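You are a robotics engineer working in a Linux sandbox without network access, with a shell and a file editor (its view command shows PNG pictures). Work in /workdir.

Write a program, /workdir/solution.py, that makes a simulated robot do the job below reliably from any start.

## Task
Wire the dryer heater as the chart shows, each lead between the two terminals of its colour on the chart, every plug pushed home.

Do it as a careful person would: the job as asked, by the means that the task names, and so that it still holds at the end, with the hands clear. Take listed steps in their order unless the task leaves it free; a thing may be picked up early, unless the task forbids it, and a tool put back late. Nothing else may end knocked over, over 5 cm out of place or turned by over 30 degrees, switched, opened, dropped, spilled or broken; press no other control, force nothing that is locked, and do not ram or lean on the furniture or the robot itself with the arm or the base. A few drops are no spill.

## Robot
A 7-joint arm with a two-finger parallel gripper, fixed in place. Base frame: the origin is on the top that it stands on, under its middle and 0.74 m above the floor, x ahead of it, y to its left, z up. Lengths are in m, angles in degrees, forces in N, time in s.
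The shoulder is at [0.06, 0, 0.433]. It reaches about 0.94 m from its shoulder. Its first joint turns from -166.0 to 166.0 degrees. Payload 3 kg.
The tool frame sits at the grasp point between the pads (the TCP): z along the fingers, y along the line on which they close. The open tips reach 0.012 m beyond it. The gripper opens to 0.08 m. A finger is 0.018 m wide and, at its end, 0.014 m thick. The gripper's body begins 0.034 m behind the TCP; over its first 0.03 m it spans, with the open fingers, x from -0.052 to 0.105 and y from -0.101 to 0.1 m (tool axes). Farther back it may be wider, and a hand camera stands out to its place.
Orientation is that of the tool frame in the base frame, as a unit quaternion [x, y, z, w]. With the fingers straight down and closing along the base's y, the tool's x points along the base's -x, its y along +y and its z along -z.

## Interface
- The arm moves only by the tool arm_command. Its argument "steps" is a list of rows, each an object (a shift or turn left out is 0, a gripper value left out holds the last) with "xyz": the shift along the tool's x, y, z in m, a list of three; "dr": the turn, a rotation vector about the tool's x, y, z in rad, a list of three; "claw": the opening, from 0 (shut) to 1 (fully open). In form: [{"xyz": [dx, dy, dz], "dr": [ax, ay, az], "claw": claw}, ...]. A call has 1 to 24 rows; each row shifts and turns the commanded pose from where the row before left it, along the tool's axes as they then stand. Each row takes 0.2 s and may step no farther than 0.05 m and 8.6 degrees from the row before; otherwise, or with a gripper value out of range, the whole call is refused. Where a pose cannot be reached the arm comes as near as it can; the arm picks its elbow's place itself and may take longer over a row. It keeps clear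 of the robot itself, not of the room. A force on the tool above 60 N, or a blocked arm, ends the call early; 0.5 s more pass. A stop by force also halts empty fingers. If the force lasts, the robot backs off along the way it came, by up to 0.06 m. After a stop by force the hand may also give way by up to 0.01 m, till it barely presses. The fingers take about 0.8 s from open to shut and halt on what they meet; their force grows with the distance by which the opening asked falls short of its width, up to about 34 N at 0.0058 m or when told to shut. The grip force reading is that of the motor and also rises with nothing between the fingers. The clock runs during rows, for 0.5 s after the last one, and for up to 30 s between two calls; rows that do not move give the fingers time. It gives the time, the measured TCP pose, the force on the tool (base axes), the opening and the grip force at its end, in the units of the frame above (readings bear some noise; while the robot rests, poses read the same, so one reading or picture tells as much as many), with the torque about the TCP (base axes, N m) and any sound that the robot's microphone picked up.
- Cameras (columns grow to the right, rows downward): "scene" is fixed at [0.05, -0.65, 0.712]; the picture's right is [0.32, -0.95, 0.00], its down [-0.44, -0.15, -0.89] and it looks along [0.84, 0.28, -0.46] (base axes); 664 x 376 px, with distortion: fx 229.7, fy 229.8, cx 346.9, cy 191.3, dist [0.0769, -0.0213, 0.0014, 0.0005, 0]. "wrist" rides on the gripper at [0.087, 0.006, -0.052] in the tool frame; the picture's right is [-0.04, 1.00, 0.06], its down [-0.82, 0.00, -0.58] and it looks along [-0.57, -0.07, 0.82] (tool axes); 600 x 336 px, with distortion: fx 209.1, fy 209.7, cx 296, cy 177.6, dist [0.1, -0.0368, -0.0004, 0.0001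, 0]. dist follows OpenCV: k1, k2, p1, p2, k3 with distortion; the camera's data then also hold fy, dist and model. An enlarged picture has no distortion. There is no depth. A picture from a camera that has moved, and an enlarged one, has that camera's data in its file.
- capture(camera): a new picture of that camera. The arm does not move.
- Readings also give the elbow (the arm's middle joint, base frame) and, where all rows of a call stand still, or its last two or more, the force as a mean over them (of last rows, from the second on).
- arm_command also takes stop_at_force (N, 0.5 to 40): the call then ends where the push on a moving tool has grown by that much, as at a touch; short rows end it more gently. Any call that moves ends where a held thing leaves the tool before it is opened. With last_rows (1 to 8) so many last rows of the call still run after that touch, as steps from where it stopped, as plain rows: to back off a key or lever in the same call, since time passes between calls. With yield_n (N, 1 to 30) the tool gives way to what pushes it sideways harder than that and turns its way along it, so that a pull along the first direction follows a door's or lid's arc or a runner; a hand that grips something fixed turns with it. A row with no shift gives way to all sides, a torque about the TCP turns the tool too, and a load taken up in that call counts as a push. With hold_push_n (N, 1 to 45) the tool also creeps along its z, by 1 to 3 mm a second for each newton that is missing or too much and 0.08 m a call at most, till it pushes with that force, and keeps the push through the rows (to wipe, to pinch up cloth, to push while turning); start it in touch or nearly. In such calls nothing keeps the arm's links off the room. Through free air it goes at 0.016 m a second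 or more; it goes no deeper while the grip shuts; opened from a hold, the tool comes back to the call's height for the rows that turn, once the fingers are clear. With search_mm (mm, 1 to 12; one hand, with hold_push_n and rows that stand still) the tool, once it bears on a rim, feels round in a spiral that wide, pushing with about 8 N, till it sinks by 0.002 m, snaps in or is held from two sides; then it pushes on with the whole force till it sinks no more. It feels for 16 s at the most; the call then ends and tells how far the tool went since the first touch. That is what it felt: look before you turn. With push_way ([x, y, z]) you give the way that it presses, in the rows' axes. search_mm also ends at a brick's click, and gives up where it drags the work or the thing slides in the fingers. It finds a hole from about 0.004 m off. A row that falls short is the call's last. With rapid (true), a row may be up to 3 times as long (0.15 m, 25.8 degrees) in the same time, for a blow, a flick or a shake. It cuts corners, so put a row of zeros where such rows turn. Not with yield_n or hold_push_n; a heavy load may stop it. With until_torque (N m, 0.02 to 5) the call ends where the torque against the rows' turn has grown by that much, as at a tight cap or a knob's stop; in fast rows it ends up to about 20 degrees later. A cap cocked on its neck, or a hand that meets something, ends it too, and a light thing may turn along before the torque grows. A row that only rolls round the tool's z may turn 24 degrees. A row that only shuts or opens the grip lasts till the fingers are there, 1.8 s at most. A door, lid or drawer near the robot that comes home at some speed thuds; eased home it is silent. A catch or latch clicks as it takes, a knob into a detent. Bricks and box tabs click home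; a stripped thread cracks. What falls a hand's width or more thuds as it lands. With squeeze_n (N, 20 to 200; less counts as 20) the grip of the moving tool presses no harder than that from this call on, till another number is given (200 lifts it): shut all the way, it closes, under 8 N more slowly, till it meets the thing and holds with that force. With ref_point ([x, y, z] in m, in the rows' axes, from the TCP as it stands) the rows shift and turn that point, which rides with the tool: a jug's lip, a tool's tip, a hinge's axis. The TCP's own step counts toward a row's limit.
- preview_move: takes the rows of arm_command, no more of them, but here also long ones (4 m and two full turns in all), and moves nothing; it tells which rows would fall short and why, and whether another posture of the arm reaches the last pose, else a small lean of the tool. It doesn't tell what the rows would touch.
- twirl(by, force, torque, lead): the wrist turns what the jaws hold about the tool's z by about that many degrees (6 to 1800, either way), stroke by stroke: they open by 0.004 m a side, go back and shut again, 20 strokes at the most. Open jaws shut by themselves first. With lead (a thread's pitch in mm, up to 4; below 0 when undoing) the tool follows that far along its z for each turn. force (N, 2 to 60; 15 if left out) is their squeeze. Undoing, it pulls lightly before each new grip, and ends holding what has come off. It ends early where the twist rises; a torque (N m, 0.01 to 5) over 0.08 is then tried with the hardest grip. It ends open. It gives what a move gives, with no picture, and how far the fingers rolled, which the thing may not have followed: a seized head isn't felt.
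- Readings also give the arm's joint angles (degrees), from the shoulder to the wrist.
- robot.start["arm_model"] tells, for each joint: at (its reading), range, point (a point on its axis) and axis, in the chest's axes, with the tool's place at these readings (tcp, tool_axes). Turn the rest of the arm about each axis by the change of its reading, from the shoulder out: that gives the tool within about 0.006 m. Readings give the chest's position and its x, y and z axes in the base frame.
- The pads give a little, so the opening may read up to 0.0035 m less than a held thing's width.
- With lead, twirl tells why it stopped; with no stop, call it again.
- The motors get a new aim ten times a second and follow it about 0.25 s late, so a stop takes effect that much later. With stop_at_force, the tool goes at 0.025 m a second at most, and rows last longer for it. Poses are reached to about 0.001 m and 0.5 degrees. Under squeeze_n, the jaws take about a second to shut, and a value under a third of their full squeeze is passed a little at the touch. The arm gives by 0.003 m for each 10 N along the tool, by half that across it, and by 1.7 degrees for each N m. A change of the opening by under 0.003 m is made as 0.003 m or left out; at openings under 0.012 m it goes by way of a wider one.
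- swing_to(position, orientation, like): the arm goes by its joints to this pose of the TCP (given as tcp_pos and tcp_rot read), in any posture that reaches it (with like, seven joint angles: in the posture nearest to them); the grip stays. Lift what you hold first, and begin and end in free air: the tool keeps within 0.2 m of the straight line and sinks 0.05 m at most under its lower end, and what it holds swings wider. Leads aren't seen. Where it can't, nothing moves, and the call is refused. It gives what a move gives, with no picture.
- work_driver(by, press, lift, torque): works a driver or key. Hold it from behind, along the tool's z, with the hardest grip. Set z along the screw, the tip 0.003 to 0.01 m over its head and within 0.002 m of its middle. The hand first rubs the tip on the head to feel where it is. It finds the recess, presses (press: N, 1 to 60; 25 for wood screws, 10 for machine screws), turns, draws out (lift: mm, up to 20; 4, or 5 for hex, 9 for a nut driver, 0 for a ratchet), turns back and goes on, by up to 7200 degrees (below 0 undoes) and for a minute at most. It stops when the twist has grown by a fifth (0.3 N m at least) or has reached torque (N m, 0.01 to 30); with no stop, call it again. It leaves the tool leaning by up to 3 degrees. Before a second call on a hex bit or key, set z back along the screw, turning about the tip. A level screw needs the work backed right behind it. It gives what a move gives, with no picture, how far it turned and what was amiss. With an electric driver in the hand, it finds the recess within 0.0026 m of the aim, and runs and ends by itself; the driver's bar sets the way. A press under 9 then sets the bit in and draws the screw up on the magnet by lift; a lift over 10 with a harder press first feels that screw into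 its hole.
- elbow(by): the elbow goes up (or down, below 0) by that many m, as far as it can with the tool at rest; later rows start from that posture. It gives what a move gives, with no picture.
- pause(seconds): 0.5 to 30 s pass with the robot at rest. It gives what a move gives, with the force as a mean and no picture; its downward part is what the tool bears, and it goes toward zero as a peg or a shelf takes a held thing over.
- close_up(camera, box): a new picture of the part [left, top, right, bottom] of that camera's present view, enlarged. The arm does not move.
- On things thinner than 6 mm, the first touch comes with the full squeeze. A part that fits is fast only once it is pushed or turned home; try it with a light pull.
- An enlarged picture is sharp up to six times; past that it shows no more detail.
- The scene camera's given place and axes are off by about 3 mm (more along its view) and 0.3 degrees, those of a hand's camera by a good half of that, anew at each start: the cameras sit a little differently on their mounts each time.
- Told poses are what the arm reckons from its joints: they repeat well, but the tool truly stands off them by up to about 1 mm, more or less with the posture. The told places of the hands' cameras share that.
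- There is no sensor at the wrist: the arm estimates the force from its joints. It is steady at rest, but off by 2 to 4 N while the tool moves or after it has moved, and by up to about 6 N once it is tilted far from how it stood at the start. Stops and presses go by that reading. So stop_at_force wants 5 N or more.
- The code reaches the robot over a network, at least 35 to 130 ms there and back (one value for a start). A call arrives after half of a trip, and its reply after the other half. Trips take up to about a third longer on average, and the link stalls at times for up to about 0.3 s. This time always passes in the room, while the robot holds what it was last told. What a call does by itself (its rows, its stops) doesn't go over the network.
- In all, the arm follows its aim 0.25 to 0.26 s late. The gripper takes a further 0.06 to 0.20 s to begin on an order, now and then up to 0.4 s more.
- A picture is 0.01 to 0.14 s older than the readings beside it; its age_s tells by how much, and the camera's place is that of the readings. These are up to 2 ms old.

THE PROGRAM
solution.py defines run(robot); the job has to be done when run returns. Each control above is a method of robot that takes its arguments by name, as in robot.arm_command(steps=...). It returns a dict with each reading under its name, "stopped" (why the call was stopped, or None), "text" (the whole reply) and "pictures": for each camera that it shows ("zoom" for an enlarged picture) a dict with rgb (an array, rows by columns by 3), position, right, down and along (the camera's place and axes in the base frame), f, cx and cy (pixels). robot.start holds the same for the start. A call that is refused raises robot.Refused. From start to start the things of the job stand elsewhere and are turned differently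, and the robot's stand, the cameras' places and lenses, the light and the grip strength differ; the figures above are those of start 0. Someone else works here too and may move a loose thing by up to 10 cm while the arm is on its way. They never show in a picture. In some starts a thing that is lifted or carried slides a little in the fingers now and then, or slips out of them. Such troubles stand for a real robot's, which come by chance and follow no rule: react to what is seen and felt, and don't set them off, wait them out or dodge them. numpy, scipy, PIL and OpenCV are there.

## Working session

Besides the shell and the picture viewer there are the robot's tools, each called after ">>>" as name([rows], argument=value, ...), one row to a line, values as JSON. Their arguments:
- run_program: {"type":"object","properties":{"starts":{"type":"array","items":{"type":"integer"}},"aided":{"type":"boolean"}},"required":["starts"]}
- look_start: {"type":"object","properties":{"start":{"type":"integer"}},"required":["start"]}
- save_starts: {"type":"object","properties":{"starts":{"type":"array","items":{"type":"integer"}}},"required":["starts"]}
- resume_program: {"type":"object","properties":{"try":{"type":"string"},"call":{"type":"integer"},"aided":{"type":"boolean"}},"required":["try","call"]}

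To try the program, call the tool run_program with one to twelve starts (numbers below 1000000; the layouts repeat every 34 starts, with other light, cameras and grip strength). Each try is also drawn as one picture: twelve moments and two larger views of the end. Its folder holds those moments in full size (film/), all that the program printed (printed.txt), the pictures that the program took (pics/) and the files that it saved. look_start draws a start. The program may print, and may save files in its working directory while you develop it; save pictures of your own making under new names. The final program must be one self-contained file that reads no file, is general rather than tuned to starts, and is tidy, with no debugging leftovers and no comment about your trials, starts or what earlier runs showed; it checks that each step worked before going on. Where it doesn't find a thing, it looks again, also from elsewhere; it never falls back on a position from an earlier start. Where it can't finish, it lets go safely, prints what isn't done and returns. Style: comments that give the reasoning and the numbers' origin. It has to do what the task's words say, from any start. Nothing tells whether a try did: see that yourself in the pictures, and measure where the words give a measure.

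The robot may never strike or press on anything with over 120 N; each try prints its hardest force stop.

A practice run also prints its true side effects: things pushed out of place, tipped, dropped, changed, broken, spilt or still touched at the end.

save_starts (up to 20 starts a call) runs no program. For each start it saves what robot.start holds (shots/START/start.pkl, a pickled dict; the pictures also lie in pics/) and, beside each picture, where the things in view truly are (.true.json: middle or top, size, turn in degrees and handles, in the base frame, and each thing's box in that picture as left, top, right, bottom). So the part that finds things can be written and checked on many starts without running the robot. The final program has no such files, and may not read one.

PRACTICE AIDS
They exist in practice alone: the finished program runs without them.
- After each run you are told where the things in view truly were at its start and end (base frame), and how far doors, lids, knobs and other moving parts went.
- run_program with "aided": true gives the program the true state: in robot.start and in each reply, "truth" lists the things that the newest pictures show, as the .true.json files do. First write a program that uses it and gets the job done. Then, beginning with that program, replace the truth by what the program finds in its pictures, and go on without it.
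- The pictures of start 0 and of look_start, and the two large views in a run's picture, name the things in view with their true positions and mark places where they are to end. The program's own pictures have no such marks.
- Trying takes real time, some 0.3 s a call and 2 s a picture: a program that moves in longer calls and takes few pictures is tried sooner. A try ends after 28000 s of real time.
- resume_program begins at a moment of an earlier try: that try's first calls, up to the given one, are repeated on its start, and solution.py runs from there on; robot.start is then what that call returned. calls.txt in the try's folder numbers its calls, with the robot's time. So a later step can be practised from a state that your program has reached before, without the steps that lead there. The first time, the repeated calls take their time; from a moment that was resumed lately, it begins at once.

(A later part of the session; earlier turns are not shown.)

```bash
cd /workdir; cat dev/p1_core.py dev/p2_arm.py
```

```text
"""Wire the dryer heater: read the chart, then push each lead's two plugs into their sockets.

Everything is measured with the hand's camera, as the arm often stands in the scene camera's way.
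Lengths are in metres (MM turns millimetres into them), angles in degrees, forces in newtons.
"""
import itertools
from collections import Counter

import cv2
import numpy as np
from scipy import ndimage
from scipy.optimize import least_squares, minimize
from scipy.spatial.transform import Rotation

MM = 0.001
UP = np.array([0.0, 0.0, 1.0])

# The parts' shapes, as measured in enlarged pictures. Their size varies by some percent, so they
# are multiplied by a scale that is measured on the row of sockets.
# Heater frame: origin on the bench under the middle of that row, x from socket 1 to socket 8,
# y into the heater, z up.
BLOCK_X = np.array([-123.2, -41.1, 41.1, 123.2]) * MM
SOCKET_X = (BLOCK_X[:, None] + np.array([-16.85, 16.85]) * MM).ravel()
SOCKET_Z = 41.5 * MM
HEATER_TOP = 88 * MM
PLUG_RADIUS = 5.6 * MM
BARREL, PIN, BOOT = 24.5 * MM, 12.7 * MM, 10 * MM
CORD_RADIUS = 2 * MM
CORD = 0.29                 # a cord's least length


class Stuck(Exception):
    """The job cannot go on."""


# ---------------------------------------------------------------- geometry and pictures

def unit(v):
    v = np.asarray(v, float)
    return v / np.linalg.norm(v, axis=-1, keepdims=True)


def heading(yaw):
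    return np.array([np.cos(np.radians(yaw)), np.sin(np.radians(yaw)), 0.0])


def yaw_of(v):
    return float(np.degrees(np.arctan2(v[1], v[0])))


def wrap(angle):
    return (angle + 180) % 360 - 180


def tool_axes(yaw, lean=0.0):
    """The hand facing along `yaw`, its camera at the rear, the fingertips `lean` degrees ahead."""
    ahead, t = heading(yaw), np.radians(lean)
    z = ahead * np.sin(t) - UP * np.cos(t)
    x = -ahead * np.cos(t) - UP * np.sin(t)
    return np.column_stack([x, np.cross(z, x), z])


def lattice(origin, a, a_steps, b, b_steps):
    """Points of a plane, as a picture: columns run along `a`, rows along `b`."""
    return (origin + np.asarray(a_steps)[None, :, None] * a
            + np.asarray(b_steps)[:, None, None] * b)


def corners(box):
    return np.array(list(itertools.product(*box)), float)


def box_gap(points, box):
    low, high = np.transpose(box)
    return np.maximum(low - points, points - high).max(-1).min()


def smooth(image, sigma):
    return cv2.GaussianBlur(np.asarray(image, np.float32), (0, 0), sigma)


class View:
    """A picture with its camera. `hidden` are convex sets of points that block the sight."""

    def __init__(self, picture, shift=0.0, hidden=()):
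        self.rgb = np.asarray(picture["rgb"], np.float32)
        self.place = np.asarray(picture["position"], float) + shift
        self.axes = np.array([picture[k] for k in ("right", "down", "along")], float)
        self.focal = np.array([picture["f"], picture.get("fy", picture["f"])], float)
        self.centre = np.array([picture["cx"], picture["cy"]], float)
        self.dist = np.asarray(picture.get("dist", np.zeros(5)), float)
        self.size = np.array(self.rgb.shape[1::-1])
        self.clear = np.ones(self.rgb.shape[:2], np.uint8)
        self.hide(hidden)

    def hide(self, shapes):
        for points in shapes:
            # Only the part of a shape that is before the camera can be projected.
            depth = (points - self.place) @ self.axes[2] - 0.01
            cuts = [points[a] + (points[b] - points[a]) * depth[a] / (depth[a] - depth[b])
                    for a in np.flatnonzero(depth > 0) for b in np.flatnonzero(depth <= 0)]
            if (depth > 0).any():
                hull = cv2.convexHull(self.project([*points[depth > 0], *cuts]).astype(np.int32))
                cv2.fillConvexPoly(self.clear, hull, 0)
        return self

    def project(self, points):
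        local = (np.asarray(points) - self.place) @ self.axes.T
        depth = np.maximum(local[..., 2], MM)
        x, y = local[..., 0] / depth, local[..., 1] / depth
        if self.dist.any():
            # The lens polynomial folds back beyond the picture's corners, so it is held there.
            k1, k2, p1, p2, k3 = self.dist
            r2 = np.minimum(x * x + y * y, np.sum((self.size / 2 / self.focal) ** 2))
            gain = 1 + r2 * (k1 + r2 * (k2 + r2 * k3))
            x, y = (x * gain + 2 * p1 * x * y + p2 * (r2 + 2 * x * x),
                    y * gain + 2 * p2 * x * y + p1 * (r2 + 2 * y * y))
        pixels = np.clip(np.stack([x, y], -1) * self.focal + self.centre, -2e5, 2e5)
        return np.where(depth[..., None] > MM, pixels, -2e5)

    def sample(self, points):
        """The colours at these points of the room, and whether each is in sight."""
        pixels = self.project(points).astype(np.float32)
        shape = pixels.shape[:-1]
        pixels = pixels.reshape(-1, shape[-1], 2)
        rgb = cv2.remap(self.rgb, pixels, None, cv2.INTER_LINEAR, borderMode=cv2.BORDER_REPLICATE)
        seen = cv2.remap(self.clear, pixels, None, cv2.INTER_NEAREST)
        return rgb.reshape(shape + (3,)), seen.reshape(shape) > 0


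# ---------------------------------------------------------------- the arm

FULL_OPENING = 0.08
FINGER_TIP = 11.7 * MM       # how far the fingers reach beyond the TCP, by touch
PAD_HALF = 9 * MM            # half a finger's width
FINGER_THICK = 14 * MM
SHOULDER = np.array([0.06, 0.0, 0.433])
# The robot's own stand, base frame: the plate with what it bears, and the round foot under it.
PLATE = [(-0.19, 0.153), (-0.128, 0.218), (0.065, 0.25)]
FOOT = np.array([heading(yaw) * 0.134 + UP * z for yaw in range(0, 360, 15) for z in (-0.01, 0.02)])
# The hand's underside in tool axes: body, its wider upper part, plug box, camera, fingers.
HAND = np.vstack([corners([(-20, 20), np.linspace(-101, 101, 21), (-34,)]),
                  corners([(-28, 28), np.linspace(-101, 101, 21), (-55,)]),
                  corners([(-52, -36), (-22, 0, 22), (-48,)]),
                  corners([(71, 90, 108), np.linspace(-65, 65, 14), (-43,)]),
                  corners([(-9, 9), (-25, -11, 11, 25), (12,)]),
                  corners([(-11, 11), (-40, 40), (-22,)])]) * MM


def reach_of(place):
    return np.hypot(*(place - SHOULDER)[..., :2].T)


def finger_shapes(opening):
    """Each finger's tip and its slanting shank as corner points in tool axes, with some margin."""
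    shapes = []
    for side in (-1, 1):
        tip = corners([(-11, 11), (-1.5, 16), (-9, 14)])
        root = corners([(-13, 13), (12, 29), (-38, -24)])
        shank = np.vstack([corners([(-12, 12), (5, 18), (-5,)]), root])
        shapes += [(part * MM + [0, opening / 2, 0]) * [1, side, 1] for part in (tip, shank)]
    return shapes


class Kinematics:
    """The arm's joints, to choose a posture: left to itself the arm winds up against its stops."""

    def __init__(self, start):
        model, chest = start["arm_model"], np.array(start["chest position"])
        self.at, self.range = np.array(model["at"]), np.array(model["range"]).T
        self.points = np.array(model["point"] + [model["tcp"]]) + chest
        self.hinges = unit(model["axis"])
        self.tool = Rotation.from_quat(start["tcp_rot"]).as_matrix()

    def forward(self, joints):
        """For many postures: the places of the joints and the TCP, the joint axes, the tool axes."""
        turn = np.tile(np.eye(3), (len(joints), 1, 1))
        places, hinges = [turn @ self.points[0]], []
        for k, angle in enumerate(np.radians(joints - self.at).T):
            hinges.append(turn @ self.hinges[k])
            turn = turn @ Rotation.from_rotvec(angle[:, None] * self.hinges[k]).as_matrix()
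            places.append(places[-1] + turn @ (self.points[k + 1] - self.points[k]))
        return np.stack(places, 1), np.stack(hinges, 1), turn @ self.tool

    def solve(self, joints, place, axes):
        """From each posture the nearest one with this tool pose, and its cost (inf: none)."""
        low, high = self.range
        for _ in range(25):
            joints = np.clip(joints, low + 2, high - 2)
            places, hinges, tool = self.forward(joints)
            # A radian counts as 0.3 m.
            twist = Rotation.from_matrix(axes @ tool.transpose(0, 2, 1)).as_rotvec()
            error = np.hstack([place - places[:, 7], 0.3 * twist])
            rates = np.dstack([np.cross(hinges, places[:, 7:] - places[:, :7]), 0.3 * hinges])
            damped = rates.transpose(0, 2, 1) @ rates + 2e-4 * np.eye(6)
            step = np.degrees(rates @ np.linalg.solve(damped, error[..., None]))[..., 0]
            joints = joints + step / np.maximum(np.abs(step).max(1, keepdims=True) / 25, 1)
        margin = np.minimum(joints - low, high - joints)
        elbow, wrist = places[:, 3], places[:, 5]
        # The robot refuses a wrist within about 0.2 m of its column; a high elbow clears the chart.
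        cost = ((np.maximum(25 - margin, 0) ** 2).sum(1) / 100 + (joints[:, 2] / 70) ** 2
                + (joints[:, 4] / 100) ** 2 + (np.maximum(0.55 - elbow[:, 2], 0) / 0.08) ** 2
                + (np.maximum(0.25 - reach_of(wrist), 0) / 0.02) ** 2)
        return joints, np.where(np.linalg.norm(error, axis=1) < MM, cost, np.inf)

    def posture(self, poses, now):
        """The posture at the first pose from which the others are best reached, and its cost."""
        place, axes = poses[0]
        arm = yaw_of(place - SHOULDER)
        twist = yaw_of(axes[:, 1]) - 90 - arm
        guesses = [[arm - swivel, bend, swivel, 140, roll, 25, wrap(45 - twist - roll) - 45]
                   for swivel in (-30, 0, 30) for bend in (-25, 35) for roll in range(-150, 151, 30)]
        first, cost = self.solve(np.array(guesses + [now], float), place, axes)
        joints = first
        for pose in poses[1:]:
            joints, here = self.solve(joints, *pose)
            cost = np.maximum(cost, here)
        best = np.argmin(cost + np.abs(first - now).sum(1) / 500)
        return first[best], cost[best]

    def pose(self, joints):
        places, _, tools = self.forward(joints[None])
        return places[0, 7], tools[0]

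    def stages(self, start, goal, most, depth=3):
        """Postures up to `goal`, `most` degrees apart, between which the tool goes about straight."""
        middle = (start + goal) / 2
        places, _, tools = self.forward(np.array([start, middle, goal]))
        wanted = (places[0, 7] + places[2, 7]) / 2
        upright = Rotation.from_rotvec(np.cross(tools[1, :, 2], unit(tools[0, :, 2] + tools[2, :, 2])))
        stray = places[1, 7] - wanted
        if depth and (np.linalg.norm(stray) > 0.02 or stray[2] < -5 * MM or upright.magnitude() > 0.1
                      or abs(goal - start).max() > most):
            (middle,), _ = self.solve(middle[None], wanted, upright.as_matrix() @ tools[1])
            if np.linalg.norm(self.pose(middle)[0] - wanted) < 0.02:
                return (self.stages(start, middle, most, depth - 1)
                        + self.stages(middle, goal, most, depth - 1))
            dbg('no stage', stray, upright.magnitude())
        return [goal]


class Arm:
    """Moves in the base frame, and pictures from the hand's camera."""

    def __init__(self, robot):
        self.robot = robot
        self.heard = set()
        self.kinematics = Kinematics(robot.start)
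        self.note(robot.start)
        camera = robot.start["pictures"]["wrist"]
        self.lens = camera
        self.camera_place = self.axes.T @ (camera["position"] - self.place)
        self.camera_axes = np.array([camera[k] for k in ("right", "down", "along")]) @ self.axes
        self.camera_error = np.zeros(3)

    def note(self, reply):
        self.place = np.array(reply["tcp_pos"], float)
        self.axes = Rotation.from_quat(reply["tcp_rot"]).as_matrix()
        self.force = np.array(reply["force"], float)
        self.opening = reply["grip_width"]
        self.joints = np.array(reply["joint angles"], float)
        self.stopped = reply["stopped"]
        self.heard |= {sound for sound in ("snap", "pop") if sound in str(reply.get("heard"))}

    def command(self, rows, **options):
        """Runs the rows; False if they were stopped."""
        for first in range(0, len(rows), 24):
            self.note(self.robot.arm_command(steps=rows[first:first + 24], **options))
            if self.stopped:
                return False
        return True

    @staticmethod
    def path(start, start_axes, goal, goal_axes, step):
        """Rows along a straight line, each of at most `step` and 8 degrees."""
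        turn = Rotation.from_matrix(start_axes.T @ goal_axes).as_rotvec()
        count = int(max(np.linalg.norm(goal - start) / step, np.degrees(np.linalg.norm(turn)) / 8)) + 1
        shift = start_axes.T @ (goal - start) / count
        return [{"xyz": Rotation.from_rotvec(-turn * k / count).apply(shift).tolist(),
                 "dr": (turn / count).tolist()} for k in range(count)]

    def is_at(self, place, axes):
        turn = Rotation.from_matrix(axes.T @ self.axes).magnitude()
        return np.linalg.norm(place - self.place) < 4 * MM and np.degrees(turn) < 3

    def move(self, goal, axes=None, step=0.03, **options):
        """Goes there in a straight line; False if it is stopped or falls short."""
        axes = self.axes if axes is None else axes
        # Rows count from the commanded pose, so an arm that was giving to a load needs a second go.
        for _ in range(2):
            if not self.command(self.path(self.place, self.axes, goal, axes, step), **options):
                return False
            if self.is_at(goal, axes):
                return True
        return False

    def shift(self, by, step=0.03, **options):
        return self.move(self.place + by, None, step, **options)

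    def swing(self, joints):
        place, axes = self.kinematics.pose(joints)
        try:
            self.note(self.robot.swing_to(position=place.tolist(), like=joints.tolist(),
                                          orientation=Rotation.from_matrix(axes).as_quat().tolist()))
        except self.robot.Refused as e:
            dbg('refused', e)
            return False
        return True

    def travel(self, place, axes, then=(), **guard):
        """Goes there into the posture that best suits the poses that follow; False if it can't.

        A swing feels nothing under 60 N. So with a guard (stop_at_force) rows do the moving, and
        swings only change the posture on the spot.
        """
        goal, cost = self.kinematics.posture([(place, axes), *then], self.joints)
        dbg('travel', place, round(yaw_of(-axes[:, 0])), goal.round(), round(cost, 1))
        stages = self.kinematics.stages(self.joints, goal, 40 if guard else 100)
        for joints in stages if np.isfinite(cost) else []:
            if guard or not self.swing(joints):
                pose = self.kinematics.pose(joints)
                (turned,), (strain,) = self.kinematics.solve(joints[None], self.place, self.axes)
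                if np.isfinite(strain) and abs(turned - self.joints).max() > 20:
                    self.swing(turned)
                if self.shortfall([pose]):
                    dbg('SHORT')
                    continue
                self.move(*pose, **guard)
            if self.stopped:
                return False
        return self.is_at(place, axes) or (not self.shortfall([(place, axes)])
                                           and self.move(place, axes, **guard))

    def shortfall(self, poses):
        """Why the arm could not go straight through these (place, axes); empty if it could."""
        rows, last = [], (self.place, self.axes)
        for place, axes in poses:
            rows.append({"xyz": (last[1].T @ (place - last[0])).tolist(),
                         "dr": Rotation.from_matrix(last[1].T @ axes).as_rotvec().tolist()})
            last = place, axes
        return str(self.robot.preview_move(steps=rows).get("would fall short", ""))

    def grip(self, opening):
        self.command([{"claw": float(np.clip(opening / FULL_OPENING, 0, 1))}, {}])

    def settle(self):
        """The arm creeps for a moment after a move, and a picture is older than its pose."""
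        self.note(self.robot.pause(seconds=0.5))

    def looking_pose(self, target, yaw, dip, distance):
        """The tool pose that puts the camera `distance` from `target`, looking down by `dip`."""
        along = self.camera_axes[2]
        axes = tool_axes(yaw, 90 - dip - np.degrees(np.arctan2(-along[0], along[2])))
        sight = heading(yaw) * np.cos(np.radians(dip)) - UP * np.sin(np.radians(dip))
        return target - sight * distance - axes @ self.camera_place, axes

    def as_view(self, picture):
        body = corners([(-0.02, 0.022), (-0.105, 0.105), (-0.06, -0.033)])
        hidden = [self.place + shape @ self.axes.T for shape in finger_shapes(self.opening) + [body]]
        return View(picture, self.axes @ self.camera_error, hidden)

    def picture(self):
        return self.as_view(self.robot.capture(camera="wrist")["pictures"]["wrist"])

    def close_up(self, points):
        """An enlarged picture of the part of the view that holds these points."""
        right, down, along = self.camera_axes @ self.axes.T
        whole = View(dict(self.lens, position=self.place + self.axes @ self.camera_place,
                          right=right, down=down, along=along), self.axes @ self.camera_error)
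        pixels = np.clip(whole.project(points), 0, whole.size)
        middle = (pixels.min(0) + pixels.max(0)) / 2
        half = whole.size / 2 * np.clip(max(np.ptp(pixels, axis=0) / whole.size), 1 / 6, 1)
        middle = np.clip(middle, half, whole.size - half)
        box = [int(round(v)) for v in (*(middle - half), *(middle + half))]
        return self.as_view(self.robot.close_up(camera="wrist", box=box)["pictures"]["zoom"])

    def calibrate(self):
        """The camera sits up to 3 mm off its told place. The fingers in its picture show how far."""
        shots = []
        for opening in (12 * MM, FULL_OPENING):
            self.grip(opening)
            self.settle()
            half = opening / 2 + FINGER_THICK
            tips = corners([(-PAD_HALF, PAD_HALF), (-half, half), (-PAD_HALF, FINGER_TIP)])
            shots.append((self.close_up(self.place + tips @ self.axes.T), self.place, self.axes, self.opening))
        # Two edges between a black pad and its white finger, in tool axes from the pad's face.
        run = np.linspace(-1, 1, 12)[:, None]
        edges = np.vstack([[9, 9.43, 2.5] + run * [0, 0, 3], [0, 8.06, -7] + run * [5, 0, 0]])

        def dullness(x, gaps):
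            # x: the camera's error, and how far blur moves the edges outward, in mm.
            total = 0
            for (view, place, axes, opening), side in itertools.product(shots, (-1, 1)):
                outward = opening / 2 / MM + x[3] + np.array([gaps, np.negative(gaps)])
                points = (edges + outward[..., None, None] * [0, 1, 0]) * [1, side, 1] - x[:3]
                white, black = np.sqrt(view.sample(place + points * MM @ axes.T)[0].mean(-1))
                total -= (white - black).mean()
            return total

        trials = corners([np.arange(-4, 4.1), np.arange(-4, 4.1, 0.5), np.arange(-4, 4.1, 2), (0,)])
        best = min(trials, key=lambda x: dullness(x, (0.3, 0.6, 0.9)))
        fit = minimize(dullness, best, args=((0.1, 0.2, 0.3, 0.4),), method="Nelder-Mead",
                       options={"initial_simplex": best + 0.4 * np.eye(5, 4)})
        self.camera_error = fit.x[:3] * MM
        keep('camera_error', self.camera_error); dbg('camera', fit.x, fit.fun)
```

```bash
cd /workdir; cat dev/p6_plan.py
```

```text
# ---------------------------------------------------------------- choosing the next move

GRIP_BEHIND = 2.5 * MM      # from the barrel's middle, so that the pads stay off the socket's block
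# A springy cord lets its free plug rest this far to the side of the seated one. Nearer, the plug
# is pushed up to the heater and under its own cord; farther off, it is drawn along.
SPREAD = 0.12, 0.19
LEAST_LEAN = -4             # at a socket, a hand that leans farther ahead rests on the heater's lid
CLEARLY = 0.7               # a plug in plain view scores over this; shadows and crossings do not


class Hold:
    """A way to take a lead at `point`: by the plug, or `distance` down its cord.

    `way` is the yaw toward the pin there. The hand faces `skew` off that, backward if near 180.
    """

    def __init__(self, plug, point, way, distance, skew, lean):
        self.plug, self.point, self.way, self.distance = plug, point, way, distance
        self.skew, self.lean, self.yaw = skew, lean, way + skew
        self.axes = tool_axes(self.yaw, lean)
        self.slant = wrap(2 * skew) / 2
        self.level_lean = lean - np.degrees(np.arcsin(plug.axis[2]))
        self.direct = distance == 0 and abs(skew) < 90 and lean >= LEAST_LEAN
        # Shutting pads turn a skew plug straight; the opening leaves 3.5 mm on each side of it.
        slant = np.radians(abs(self.slant))
        self.opening = 2 * (PAD_HALF * np.tan(slant) + PLUG_RADIUS / np.cos(slant) + 3.5 * MM)
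        self.cost = self.clutter = self.tries = 0

    def place(self, level):
        """The TCP with the fingertips at this height, over the hold."""
        lean = np.radians(self.lean)
        depth = FINGER_TIP * np.cos(lean) + PAD_HALF * abs(np.sin(lean))
        place = self.point - heading(self.yaw) * (depth - PLUG_RADIUS) * np.tan(lean)
        return np.array([place[0], place[1], level + depth])


def plug_holds(plug):
    return [Hold(plug, plug.middle - plug.axis * GRIP_BEHIND, yaw_of(plug.axis), 0, skew + back, lean)
            for skew in range(-30, 31, 10) for back in (0, 180) for lean in (0, 10, LEAST_LEAN, -12)]


def cord_holds(plug):
    """Holds on the half of the cord that is nearer to this plug."""
    holds = []
    for count, (point, way) in enumerate(plug.cord[::2]):
        distance = np.linalg.norm(plug.cord[0][0] - plug.middle) + 0.01 * count
        if 0.03 < distance < CORD / 2:
            holds += [Hold(plug, point, way, distance, skew + back, lean)
                      for skew in (0, -20, 20, -40, 40) for back in (0, 180) for lean in (0, 12, -20, -35)]
    return holds


class Planner:
    """Surveys the bench and weighs the moves. A cost of 1 is about the trouble of an extra move."""

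    def __init__(self, arm, heater):
        self.arm, self.heater = arm, heater
        self.bench = Bench(heater)
        self.plugs, self.clearances, self.tried = [], [], []
        self.sides = itertools.cycle([(-0.18, -0.15), (0.18, -0.15), (0, -0.26)])

    def lookout(self, x, y, height=SURVEY):
        """The tool pose at this height with the camera over (x, y) before the heater."""
        # With this lean the fingers are seen against the heater and hide none of the bench.
        axes = tool_axes(self.heater.yaw, -25)
        place = self.heater.over(self.heater.at(x, y, 0) - axes @ self.arm.camera_place, height)
        # The arm is at ease from 0.3 to 0.65 m before its shoulder.
        farther = np.clip(reach_of(place), 0.3, 0.65) - reach_of(place)
        return place + heading(yaw_of(place - SHOULDER)) * farther, axes

    def look_down(self, x, y):
        """The bench and the loose plugs as seen from that lookout."""
        arm, heater = self.arm, self.heater
        arm.travel(*self.lookout(x, y))
        arm.settle()
        bench, wanted = Bench(heater, self.bench.front), heater.wanted()
        side = np.sign(heater.local(SHOULDER)[0])
        for middle in (x, x + 0.3 * side, x - 0.3 * side):
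            keep('survey', (middle - x, sorted(heater.seated)))
            view = arm.close_up(heater.box((middle - 0.17, middle + 0.17), (-0.3, 0.04), (0,)))
            bench.add(view.hide(heater.fixtures()))
            plugs = [plug for colour in wanted for plug in bench.plugs(colour)[:wanted[colour]]]
            if sum(plug.score > CLEARLY for plug in plugs) == sum(wanted.values()):
                break
        plugs += [plug for colour in wanted for plug in bench.hidden_plugs(colour)]
        dbg('SURVEY', *[f'{COLOURS[p.colour][:3]}{(heater.local(p.middle)[:2] / MM).round()}{wrap(yaw_of(p.axis) - heater.yaw):.0f}/{p.score:.2f}' for p in plugs], 'front', round(bench.front, 3))
        return bench, plugs

    def survey(self):
        """Looks from above, and from one side too if some lead shows no plug clearly."""
        self.bench, self.plugs = self.look_down(0, -0.15)
        if set(self.heater.wanted()) - {plug.colour for plug in self.plugs if plug.score > CLEARLY}:
            self.bench, self.plugs = max((self.bench, self.plugs), self.look_down(*next(self.sides)),
                                         key=lambda look: sum(plug.score + 0.1 for plug in look[1]))
        self.bench.drop_shadows()
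        others = [np.delete(self.bench.leads, colour, -1).any(-1) for colour in range(len(COLOURS))]
        self.clearances = [ndimage.distance_transform_edt(~leads) * MM for leads in others]

    def clutter(self, hold, maps):
        """How much cord (1: one right across a finger) is where the fingers come down and shut."""
        heater = self.heater
        reach = hold.opening / 2 + FINGER_THICK
        across = np.arange(-reach, reach, 2 * MM)
        offsets = lattice(0, heading(hold.yaw), np.arange(-10, 11, 2) * MM, hold.axes[:, 1], across)
        points = np.array([heater.over(hold.point, z) + offsets for z in np.arange(3, 44, 5) * MM])
        # A cord can only be where each view that sees the place shows its colour.
        shown, seen = map(np.array, zip(*(bench.may_hold(points) for bench in maps)))
        cords = shown.any(0) & (shown | ~seen).all(0)
        # What the survey shows along the line of the hold is the thing to be held.
        aside = abs((maps[0].behind(points) - maps[0].behind(hold.point)) @ heading(hold.way + 90))
        cords[0] &= aside[0, ..., None] > (CORD_RADIUS if hold.distance else PLUG_RADIUS) + 2.5 * MM
        cords[1:, ..., hold.plug.colour] &= aside[1:] > PLUG_RADIUS + 4 * MM
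        between = (abs(across) < hold.opening / 2 + 3 * MM)[:, None]
        lying = cords[0].any(-1) * np.where(between, 2, 0.5)
        # A wired lead's cord hangs in the air; between the fingers it would catch above the pads.
        wired = sorted({heater.chart[index] for index in heater.seated})
        hanging = cords[1:][..., wired].any((0, -1)) * np.where(between, 1.5, 0.2)
        # A finger that lands on another plug stays too high to grip.
        barrels = np.array([plug.middle + plug.axis * along * MM - hold.point for plug in self.plugs
                            for along in (-14, -7, 0, 7) if plug.score and plug is not hold.plug])
        apart = abs(barrels.reshape(-1, 3) @ tool_axes(hold.yaw)[:, :2]) - (PAD_HALF, reach)
        return (lying + hanging).sum() / 15 + 2.5 * (apart.max(1) < PLUG_RADIUS + 2 * MM).any()

    def rate(self, holds, maps):
        """The holds for which the hand has room, the best first."""
        rated = []
        for hold in holds:
            place = hold.place(self.heater.level)
            room = self.heater.room(place, hold.axes)
            if room < 4 * MM or not 0.15 < reach_of(place) < 0.76:
                continue
            hold.clutter = self.clutter(hold, maps)
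            hold.cost = (0.35 * (hold.slant / 30) ** 2 + abs(hold.lean) / 100
                         + 0.4 * (wrap(hold.yaw - self.heater.yaw) / 180) ** 2
                         + 0.4 * ramp(room, 12 * MM, 4 * MM) + 0.8 * hold.clutter
                         + (not hold.direct) + 5 * hold.distance + 2 * max(0.8 - hold.plug.score, 0))
            # The socket has to right a plug that cannot be held level.
            hold.cost += hold.direct * max(LEAST_LEAN - hold.level_lean, 0) / 15
            # A lead that still lies where it was tried before calls for another hold.
            for earlier in self.tried:
                if earlier.plug.colour == hold.plug.colour and np.linalg.norm(earlier.point - hold.point) < 0.015:
                    hold.tries += 1
                    hold.cost += 0.7 + 0.7 * (abs(wrap(earlier.yaw - hold.yaw)) < 8)
            rated.append(hold)
        return sorted(rated, key=lambda hold: hold.cost)

    def mate(self, plug):
        """The x and y of the lead's other end, and its side: 1 if to this plug's right, or -1."""
        right = np.cross(plug.axis, UP)
        mate = self.heater.anchor(plug.colour)
        if mate is None:
            mate = next((other.middle for other in self.plugs
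                         if other.colour == plug.colour and other is not plug),
                        plug.middle + right * plug.bend() * 0.055)
        leaning = plug.bend() + np.clip((mate - plug.middle) @ right / 0.03, -0.5, 0.5)
        return *self.heater.local(mate)[:2], 1 if leaning > 0 else -1

    def awkward(self, colour, x, y):
        """The cost of a plug's lying there: near other cords, near the heater, or out of reach."""
        spot = self.heater.at(x, y, 0)
        return (1.5 * ramp(self.clearances[colour][self.bench.cells(spot)], 0.055, 0.015)
                + ramp(y, -0.15, -0.08) * (abs(x) < 0.23)
                + 1.5 * ramp(abs(reach_of(spot) - 0.48), 0.2, 0.28))

    def buries(self, colour, plug):
        """Whether this lead, once wired, would keep the hand from a plug of another lead."""
        heater = self.heater
        x, y, _ = heater.local(plug.middle)
        ends, own = (SOCKET_X[np.equal(heater.chart, c)] * heater.scale for c in (colour, plug.colour))
        x = np.clip(x, own[0] - SPREAD[1], own[1] + SPREAD[1])
        # Its cord hangs in a loop up to 0.19 m long; the fingers need 0.03 m beside that, and the
        # hand's body, 0.1 m to each side, must stay behind its plugs.
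        loop = np.ptp(ends) / 2 * np.sqrt(ramp(y, -0.2, -0.05)) + 0.03
        return y > -0.21 and abs(x - ends.mean()) < loop or y > -0.052 and abs(x - ends).min() < 0.11

    def socket_for(self, plug):
        """What plugging it in now costs the other plugs; the best socket; the x to go by way of."""
        heater = self.heater
        sockets = heater.open_sockets(plug.colour)
        if len(sockets) == 1:
            # A lead that is begun is finished first, unless that is very troublesome.
            return -3, sockets[0], []
        # The fewest plugs that get buried in any order of the leads that begins with this one.
        rest = {other.colour for other in self.plugs} - {plug.colour}
        buried = min(sum(self.buries(earlier, other) for other in self.plugs
                         for earlier, later in itertools.combinations((plug.colour, *order), 2)
                         if other.colour == later) for order in itertools.permutations(rest))
        x, y, side = self.mate(plug)
        options = []
        for index in sockets:
            offset = x - SOCKET_X[index] * heater.scale
            crossed = side * offset < -0.03
            way = -side if crossed else side
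            pushed = np.clip(way * offset, *SPREAD) - way * offset
            behind = np.clip(np.clip(y, -0.15, -0.09), y - abs(pushed), y + abs(pushed))
            # Spread first by a detour, the lead pushes its free plug aside instead of ahead.
            detour = [np.clip(x - way * SPREAD[1], -0.19, 0.19)] if pushed > 0 else []
            options.append((buried + 1.5 * crossed + 12 * max(pushed, 0) + abs(pushed)
                            + self.awkward(plug.colour, x + way * pushed, behind), index, detour))
        return min(options)

    def spots(self, plug):
        """Where a plug could be laid to be taken anew, the best first: (cost, x, y, its yaw)."""
        heater, spots = self.heater, []
        mate_x, mate_y, side = self.mate(plug)
        anchored = heater.anchor(plug.colour) is not None
        # A loose lead reaches 0.16 m behind its plugs, and only its bend may pass the bench's edge.
        least_y = min(max(self.bench.front + (0.07 if anchored else 0.14), -0.2), -0.08)
        for x, y in itertools.product(np.arange(-0.3, 0.301, 0.015), np.arange(least_y, -0.07, 0.01)):
            spread = side * (mate_x - x)
            if anchored:
                # It springs round to point away from the cord's bend, 0.13 m behind the other plug.
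                yaw = yaw_of([y - mate_y + 0.13, 0.7 * (mate_x - x)])
                unrest = abs(np.clip(abs(spread), *SPREAD) - abs(spread))
            else:
                yaw, unrest = 0, max(0.07 - spread, 0)
            cost = (self.awkward(plug.colour, x, y) + 1.5 * ramp(unrest, 0, 0.1)
                    + 2 * np.linalg.norm(heater.at(x, y, 0) - plug.middle)
                    + (wrap(heater.yaw + yaw - yaw_of(plug.axis)) / 120) ** 2)
            spots.append((cost, x, y, heater.yaw + yaw))
        return sorted(spots)

    def destination(self, hold):
        """Where to carry a hold so that its plug comes to lie well; None if nowhere is safe."""
        heater, plug = self.heater, hold.plug
        anchor = heater.anchor(plug.colour)
        for (_, x, y, yaw), twist in itertools.product(self.spots(plug)[:150], (0, -30, 30, -60, 60)):
            spot, turn = heater.at(x, y, PLUG_RADIUS), yaw + twist - yaw_of(plug.axis)
            point = spot + Rotation.from_rotvec(UP * np.radians(turn)).apply(hold.point - plug.middle)
            # The cord bends before the plug follows; a taut cord would pull the other plug out.
            point += unit(spot - plug.middle) * 0.25 * hold.distance
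            if (np.linalg.norm(spot - plug.middle) < 0.03 + 0.2 * hold.distance
                    or heater.local(point)[1] < self.bench.front + 0.025
                    or not 0.22 < reach_of(point) < 0.72
                    or anchor is not None and np.linalg.norm(point - anchor) > CORD - 0.02 - hold.distance):
                continue
            goal = Hold(plug, point, hold.way + turn, hold.distance, hold.skew - hold.slant, hold.lean)
            if heater.room(goal.place(heater.level), goal.axes) > 8 * MM:
                return goal
        return None

    def choose(self):
        """The best hold on any loose lead that the arm can take up, or None."""
        arm, heater = self.arm, self.heater
        holds = []
        for plug in self.plugs:
            sequel = self.socket_for(plug)[0]
            options = cord_holds(plug) + (plug_holds(plug) if plug.score else [])
            for hold in self.rate(options, [self.bench]):
                hold.cost += sequel
                holds.append(hold)
        best = None
        for hold in sorted(holds, key=lambda hold: hold.cost)[:400]:
            if best is not None and hold.cost >= best.cost:
                break
            down = hold.place(heater.level)
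            poses = [(heater.over(down), hold.axes), (down, hold.axes)]
            _, strain = arm.kinematics.posture(poses, arm.joints)
            hold.cost += max(strain - 4, 0) / 15
            if (strain < 30 and (best is None or hold.cost < best.cost)
                    and (hold.direct or self.destination(hold))
                    and "no clear posture" not in arm.shortfall(poses)):
                best = hold
        return best
```

```bash
cd /workdir; cat dev/p7_wire.py; cat dev/rec.py
```

```text
# ---------------------------------------------------------------- wiring

TUG = 12        # a pull that no loose lead gives, and twice the force reading's drift
ROUNDS = 30     # eight plugs, with four spare moves for each


class Wiring:
    def __init__(self, arm, heater):
        self.arm, self.heater = arm, heater
        self.planner = Planner(arm, heater)

    # ------------------------------------------------------------ taking a lead

    def look_at(self, point):
        self.arm.settle()
        keep('close', point)
        return self.arm.close_up(point + corners([(-0.045, 0.045), (-0.045, 0.045), (0,)]))

    def refind_cord(self, hold, maps):
        """The hold moved to where all views agree on its cord, which may be off the bench."""
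        ray = maps[0].camera - hold.point
        aside, rises = np.arange(-12, 13) * MM, np.arange(-4, 45, 2) * MM
        flat = lattice(hold.point, heading(hold.way), np.arange(-6, 7) * MM, heading(hold.way + 90), aside)
        points = np.array([flat + ray * rise / ray[2] for rise in rises])
        share = np.min([np.where(bench.seen, smooth(bench.shares[..., hold.plug.colour], 1.5), 0.5)
                        [bench.cells(bench.behind(points))].mean(-1) for bench in maps], axis=0)
        best = np.unravel_index(np.argmax(share - 10 * abs(aside) - 3 * rises[:, None]), share.shape)
        dbg('CORD', round(aside[best[1]] / MM), round(rises[best[0]] / MM), round(float(share[best]), 2))
        if share[best] < 0.25:
            return []
        return [Hold(hold.plug, points[best].mean(0), hold.way, hold.distance, hold.skew, hold.lean)]

    def refind_plug(self, hold, views):
        """The holds of this kind on the plug as two close views show it."""
        plug = fit_plug(hold.plug, views)
        dbg('FIT', (self.heater.local(plug.middle) / MM).round(1), 'yaw %.0f pitch %.1f score %.2f' % (wrap(yaw_of(plug.axis) - self.heater.yaw), np.degrees(plug.axis[2]), plug.score))
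        if plug.score < 0.45 or not -2 * MM < plug.middle[2] - self.heater.level < 0.06:
            return []
        hold.plug.middle, hold.plug.axis = plug.middle, plug.axis
        return [other for other in plug_holds(hold.plug) if other.direct == hold.direct]

    def aim(self, hold):
        """Goes over the hold and corrects it from close by; None if the lead isn't there."""
        arm, heater, planner = self.arm, self.heater, self.planner
        down = hold.place(heater.level)
        above = heater.over(down)
        # A second view, from the side on which the arm is more at ease, gives heights.
        beside = min((above + side * hold.axes[:, 1] for side in (-0.08, 0.08)),
                     key=lambda at: abs(reach_of(at) - 0.5) + (heater.room(at, hold.axes) < 0.01))
        views, maps = [], [planner.bench]
        for place in (beside, above):
            if not arm.travel(place, hold.axes, [(above, hold.axes), (down, hold.axes)]):
                return None
            views.append(self.look_at(hold.point).hide(heater.fixtures()))
            maps.append(Bench(heater, planner.bench.front))
            maps[-1].add(views[-1])
        holds = self.refind_cord(hold, maps) if hold.distance else self.refind_plug(hold, views)
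        for better in planner.rate(holds, maps)[:6]:
            dbg('BETTER', better.skew, better.lean, round(better.clutter, 2))
            if better.clutter > hold.clutter + 1 + hold.tries:
                break
            down = better.place(heater.level - 2 * MM)
            if not arm.shortfall([(heater.over(down), better.axes), (down, better.axes)]):
                return better
        return None

    def take(self, hold):
        """Lowers the fingers till they touch, and shuts them; whether they hold something."""
        arm, heater = self.arm, self.heater
        arm.grip(hold.opening)
        # What lies on other cords is gripped at its own height.
        raised = hold.point[2] - heater.level > PLUG_RADIUS + 5 * MM
        level = hold.point[2] - PLUG_RADIUS - 3 * MM if raised else heater.level - 4 * MM
        if not (arm.move(heater.over(hold.place(0)), hold.axes)
                and arm.move(heater.over(hold.place(0), CARRY), hold.axes, step=0.02)):
            return False
        arm.move(hold.place(level + 0.018), hold.axes, stop_at_force=9)
        if arm.stopped:
            dbg('EARLY')
            return False
        # The bench is hard, so it is met at 6 mm/s. The force reading may drift by the first of
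        # these limits, so an early stop is tried again.
        for force in (6, 9):
            arm.move(hold.place(level), hold.axes, step=1.2 * MM, stop_at_force=force)
            height = arm.place[2] - hold.place(hold.point[2])[2]
            dbg('TOUCH', ((arm.place - hold.place(heater.level)) / MM).round(1), round(height / MM, 1))
            if height < -1.5 * MM:
                break
        # Fingertips that rest on a cord still reach just below a plug's axis.
        if height > MM * bool(hold.distance):
            return False
        arm.shift(UP * 0.7 * MM)
        arm.grip(0)
        dbg('GRIP', arm.opening)
        return arm.opening > MM

    def holds_plug(self):
        # The pads give by 1.4 mm; a cord pinched beside the barrel adds over 2 mm.
        return abs(self.arm.opening + 1.4 * MM - 2 * PLUG_RADIUS * self.heater.scale) < 1.3 * MM

    def withdraw(self, height):
        """Rises with open fingers to a `height` at which a cord caught on one of them is taut."""
        arm, heater = self.arm, self.heater
        start, axes = heater.over(arm.place, CARRY), arm.axes
        arm.move(start, stop_at_force=TUG)
        arm.grip(FULL_OPENING)
        # A caught cord slips off sideways, but only to one side.
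        for aside in (0, 0.1, -0.1, 0.18, -0.18):
            if aside:
                arm.travel(start, axes, stop_at_force=TUG)
                if heater.room(start + aside * axes[:, 1], axes) > 4 * MM:
                    arm.travel(start + aside * axes[:, 1], axes, stop_at_force=TUG)
            arm.move(heater.over(arm.place), stop_at_force=TUG)
            if not arm.stopped:
                arm.travel(*self.planner.lookout(0, -0.15, height), stop_at_force=TUG)
            if not arm.stopped:
                return
            dbg('SNAG', aside)
        raise Stuck("a cord is caught on a finger")

    def let_go(self):
        """Sets down what is held, if there is room, and withdraws."""
        arm, heater = self.arm, self.heater
        # A bent cord springs up by some 40 mm, and must not land on the ledge above a pad.
        down = heater.over(arm.place, FINGER_TIP + (5 if self.holds_plug() else 30) * MM)
        if MM < arm.opening < 0.016 and heater.room(down, arm.axes) > 4 * MM:
            arm.move(down, step=5 * MM, stop_at_force=8)
            arm.grip(FULL_OPENING if heater.room(down, arm.axes) > 0.03 else 0.025)
        else:
            arm.grip(max(arm.opening, 0.02))
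        self.withdraw(SOCKET_Z + CORD + 0.08)

    def carry(self, place, axes, then):
        """Carries what is held to over `place`. If the lead is held back, it returns: False."""
        arm, heater = self.arm, self.heater
        start, start_axes = arm.place, arm.axes
        # From beside the heater the way leads out before its corner first.
        out = start - heater.inward * max(heater.local(start)[1] + 0.035, 0)
        if (arm.move(heater.over(start, CARRY), stop_at_force=TUG)
                and arm.move(heater.over(out, CARRY), stop_at_force=TUG)
                and arm.travel(heater.over(place, CARRY), axes, [(then, axes)], stop_at_force=TUG)):
            return True
        dbg('HELD BACK', arm.stopped)
        if arm.stopped:
            arm.travel(heater.over(out, arm.place[2] - heater.level), start_axes, stop_at_force=TUG)
        return False

    def lay_down(self, hold):
        """Brings what is held to where its plug is easy to take."""
        goal = self.planner.destination(hold)
        if goal is not None and self.arm.opening > MM:
            dbg('LAY', (self.heater.local(goal.point) / MM).round()[:2], round(wrap(goal.yaw - self.heater.yaw)))
            down = goal.place(self.heater.level + 3 * MM)
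            self.carry(down, goal.axes, down)
        self.let_go()

    # ------------------------------------------------------------ plugging in

    def push(self, mouth, axes, limit, most):
        """Pushes on until the plug snaps in, the TCP is `limit` past `mouth`, or with `most` N."""
        arm, inward = self.arm, self.heater.inward
        for _ in range(30):
            depth, force = (arm.place - mouth) @ inward, -arm.force @ inward
            dbg('  push %.1f %.1f' % (depth / MM, force), ((arm.place - mouth) @ self.heater.axes.T / MM).round(1)[::2], arm.heard)
            if "snap" in arm.heard or depth > limit or force > most:
                break
            # The arm gives by a third of a millimetre for each newton.
            arm.command([{"xyz": (axes.T @ inward * MM).tolist()}] * (3 if force < most - 12 else 1))
        dbg('PUSH %.1f %.0fN' % (depth / MM, force), arm.heard)
        # Eased off, the hand doesn't spring forward when the fingers open.
        arm.command([{"xyz": (axes.T @ inward * (arm.force @ inward) * 0.15 * MM).tolist()}] * 2)
        return "snap" in arm.heard

    def plug_in(self, hold, index, detour):
        """Pushes the held plug into its socket; False, still holding it, if it finds no hole."""
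        arm, heater, inward = self.arm, self.heater, self.heater.inward
        ahead = GRIP_BEHIND + (BARREL / 2 + PIN) * heater.scale
        tip = hold.point - tool_axes(hold.yaw, hold.lean - hold.level_lean)[:, 0] * ahead
        # The pin's tip in tool axes; the pads have centred it between them.
        tip = arm.axes.T @ (tip - arm.place) * [1, 0, 1]
        axes = tool_axes(heater.yaw, np.clip(hold.level_lean, LEAST_LEAN, 20))
        mouth = heater.socket(index) - axes @ tip
        before = mouth - inward * 6 * MM

        def entered():
            # The socket begins to resist 5 mm in; a pin that stops well before is on its face.
            x, y, z = heater.axes @ (arm.place - mouth)
            return "snap" in arm.heard or y > 3 * MM and np.hypot(x, z) < 8 * MM

        stops = [heater.at(x, -0.055, 0) for x in detour] + [before - inward * 0.01]
        dbg('VIA %.0f' % (detour[0] / MM) if detour else '')
        if not (all(self.carry(stop, axes, mouth) for stop in stops) and self.holds_plug()
                and arm.move(before, axes, stop_at_force=TUG)):
            return False
        arm.heard.discard("snap")
        arm.settle()
        arm.move(mouth + inward * PIN, axes, step=2 * MM, stop_at_force=9)
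        dbg('ENTER', index + 1, ((arm.place - mouth) @ heater.axes.T / MM).round(1))
        if not entered() and self.holds_plug():
            arm.command([{}] * 5, hold_push_n=15, search_mm=6, push_way=(axes.T @ inward).tolist())
            dbg('SEARCH', ((arm.place - mouth) @ heater.axes.T / MM).round(1), str(arm.stopped)[17:30])
        if not (entered() and self.holds_plug()):
            arm.shift(inward * ((before - arm.place) @ inward), step=0.01)
            return False
        # The tightest sockets take 42 N, and the reading may be 4 N off.
        if not self.push(mouth, axes, PIN + 5 * MM, MOST):
            self.press_home(index)
        return True

    def press_home(self, index):
        """Pushes on the barrel's rear shoulder, where the pads cannot slide as on its sides."""
        arm, heater = self.arm, self.heater
        axes = tool_axes(heater.yaw)
        # The TCP when the plug is home, with the pads' lower half behind the barrel.
        home = heater.socket(index) + UP * 4 * MM - heater.inward * (BARREL * heater.scale + PAD_HALF)
        arm.grip(20 * MM)
        if arm.move(home - heater.inward * (PIN + 2 * MM), axes, step=0.01, stop_at_force=TUG):
            arm.grip(6 * MM)
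            arm.heard.discard("snap")
            self.push(home, axes, 2.5 * MM, 52)
            dbg('PRESS', arm.opening)

    def leave_socket(self):
        # The fingers open no wider than the gap between two seated plugs allows.
        self.arm.grip(20 * MM)
        self.withdraw(SURVEY)

    def gap(self, index):
        """How far the plug stands out from its socket; None if the socket is seen to be empty."""
        arm, heater = self.arm, self.heater
        socket = heater.socket(index)
        home = Plug(heater.chart[index], socket - heater.inward * BARREL * heater.scale / 2, heater.inward)
        for aside in (0, 0.03, -0.03):
            arm.travel(heater.over(socket) - 0.04 * heater.inward + aside * heater.right, tool_axes(heater.yaw))
            view = self.look_at(home.middle)
            plug = sight_plug(view, home, 12 * MM, (0,))
            dbg('GAP', index + 1, ((plug.middle - home.middle) @ heater.axes.T / MM).round(1), round(plug.score, 2))
            if plug.score > 0.45:
                return (home.middle - plug.middle) @ heater.inward
            if find_ring(view, heater, socket, 2 * MM) is not None:
                return None
        return 0

    def check(self, sockets):
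        """Looks at these plugs, and presses again on any that stands out; those that still do."""
        arm, heater, proud = self.arm, self.heater, set()
        for index in sorted(sockets):
            gap = self.gap(index)
            # A barrel's place along its axis is seen to 3 mm.
            if gap is not None and gap > 3.5 * MM:
                self.press_home(index)
                self.leave_socket()
                gap = self.gap(index)
            if gap is None:
                heater.seated.discard(index)
            elif gap > 3.5 * MM:
                proud.add(index)
        return proud

    # ------------------------------------------------------------ the whole job

    def work_on(self, planned):
        """Plugs in what is held there, or else lays it down better."""
        dbg('HOLD', COLOURS[planned.plug.colour], (self.heater.local(planned.point)[:2] / MM).round(), 'dist', round(planned.distance / MM), 'skew', planned.skew, 'lean', planned.lean, 'cost %.2f clutter %.2f' % (planned.cost, planned.clutter), 'GUESS' * int(planned.plug.score == 0))
        _, index, detour = self.planner.socket_for(planned.plug)
        hold = self.aim(planned)
        if hold is None:
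            dbg('FAILED')
            return
        if not self.take(hold):
            dbg('FAILED')
            self.let_go()
        elif hold.direct and self.holds_plug() and self.plug_in(hold, index, detour):
            self.heater.seated.add(index)
            self.leave_socket()
            if "snap" not in self.arm.heard:
                self.check([index])
        else:
            self.lay_down(hold)

    def wire(self):
        """Wires all leads; the sockets that are not done."""
        arm, heater, planner = self.arm, self.heater, self.planner
        for _ in range(ROUNDS):
            planner.survey()
            hold = planner.choose()
            if hold is not None:
                self.work_on(hold)
                planner.tried.append(hold)
            # A plug that is pulled out pops.
            if hold is None or "pop" in arm.heard or len(heater.seated) == 8:
                dbg('CHECK', arm.heard)
                arm.heard.clear()
                if not self.check(heater.seated) and len(heater.seated) == 8:
                    return
        raise Stuck("no more moves")


MOST = 46


def run(robot):
    arm = Arm(robot)
    arm.shift(UP * max(0, 0.3 - arm.place[2]))
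    arm.calibrate()
    heater = next(filter(None, (measure_heater(arm, rough) for rough in find_heater(arm, robot))), None)
    arm.shift(UP * 0.1)
    heater.chart = look_at_chart(arm, heater)
    wiring = Wiring(arm, heater)
    wiring.wire()
    wiring.planner.survey()
    print('seated', len(heater.seated), 'rounds', len(wiring.planner.tried))


# ---- development recorder
import pickle as _pickle, traceback as _tb, time as _time
np.set_printoptions(precision=4, suppress=True, linewidth=200)
_LOG = []; _TXT = []
def dbg(*a): _TXT.append(' '.join(str(x) for x in a))
def keep(name, v): _LOG.append({'call': 'keep', 'name': name, 'value': v})
class _Rec:
    def __init__(s, r): s.r = r; s.start = r.start; s.Refused = r.Refused; s.n = 0; _LOG.append({'call': 'start', 'n': 0, 'reply': dict(r.start)})
    def __getattr__(s, name):
        def f(**k):
            s.n += 1
            o = getattr(s.r, name)(**k)
            _LOG.append({'call': name, 'n': s.n, 'args': k, 'reply': dict(o)})
            if 'tcp_pos' in o and name != 'pause':
                dbg(f'   #{s.n}', name[:5], len(k.get('steps', [])), o['time'], o['tcp_pos'], o['force'], o['grip_width'], [int(j) for j in o['joint angles']], o.get('heard', ''), (o['stopped'] or '')[:90])
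            elif name != 'pause': dbg(f'   #{s.n}', name, o['text'][:150] if name == 'preview_move' else '')
            return o
        return f
_run = run
def run(robot):
    t = _time.time()
    try: _run(_Rec(robot))
    except Exception: print(_tb.format_exc()[-900:])
    print('real', round(_time.time() - t), 'cpu', round(_time.process_time()))
    for e in _LOG:
        if 'reply' in e:
            e['reply']['pictures'] = {c: dict(p, rgb=cv2.imencode('.png', p['rgb'])[1]) for c, p in e['reply'].get('pictures', {}).items()}
    _pickle.dump(_LOG, open('log.pkl', 'wb')); open('dbg.txt', 'w').write('\n'.join(_TXT) + '\n')
```

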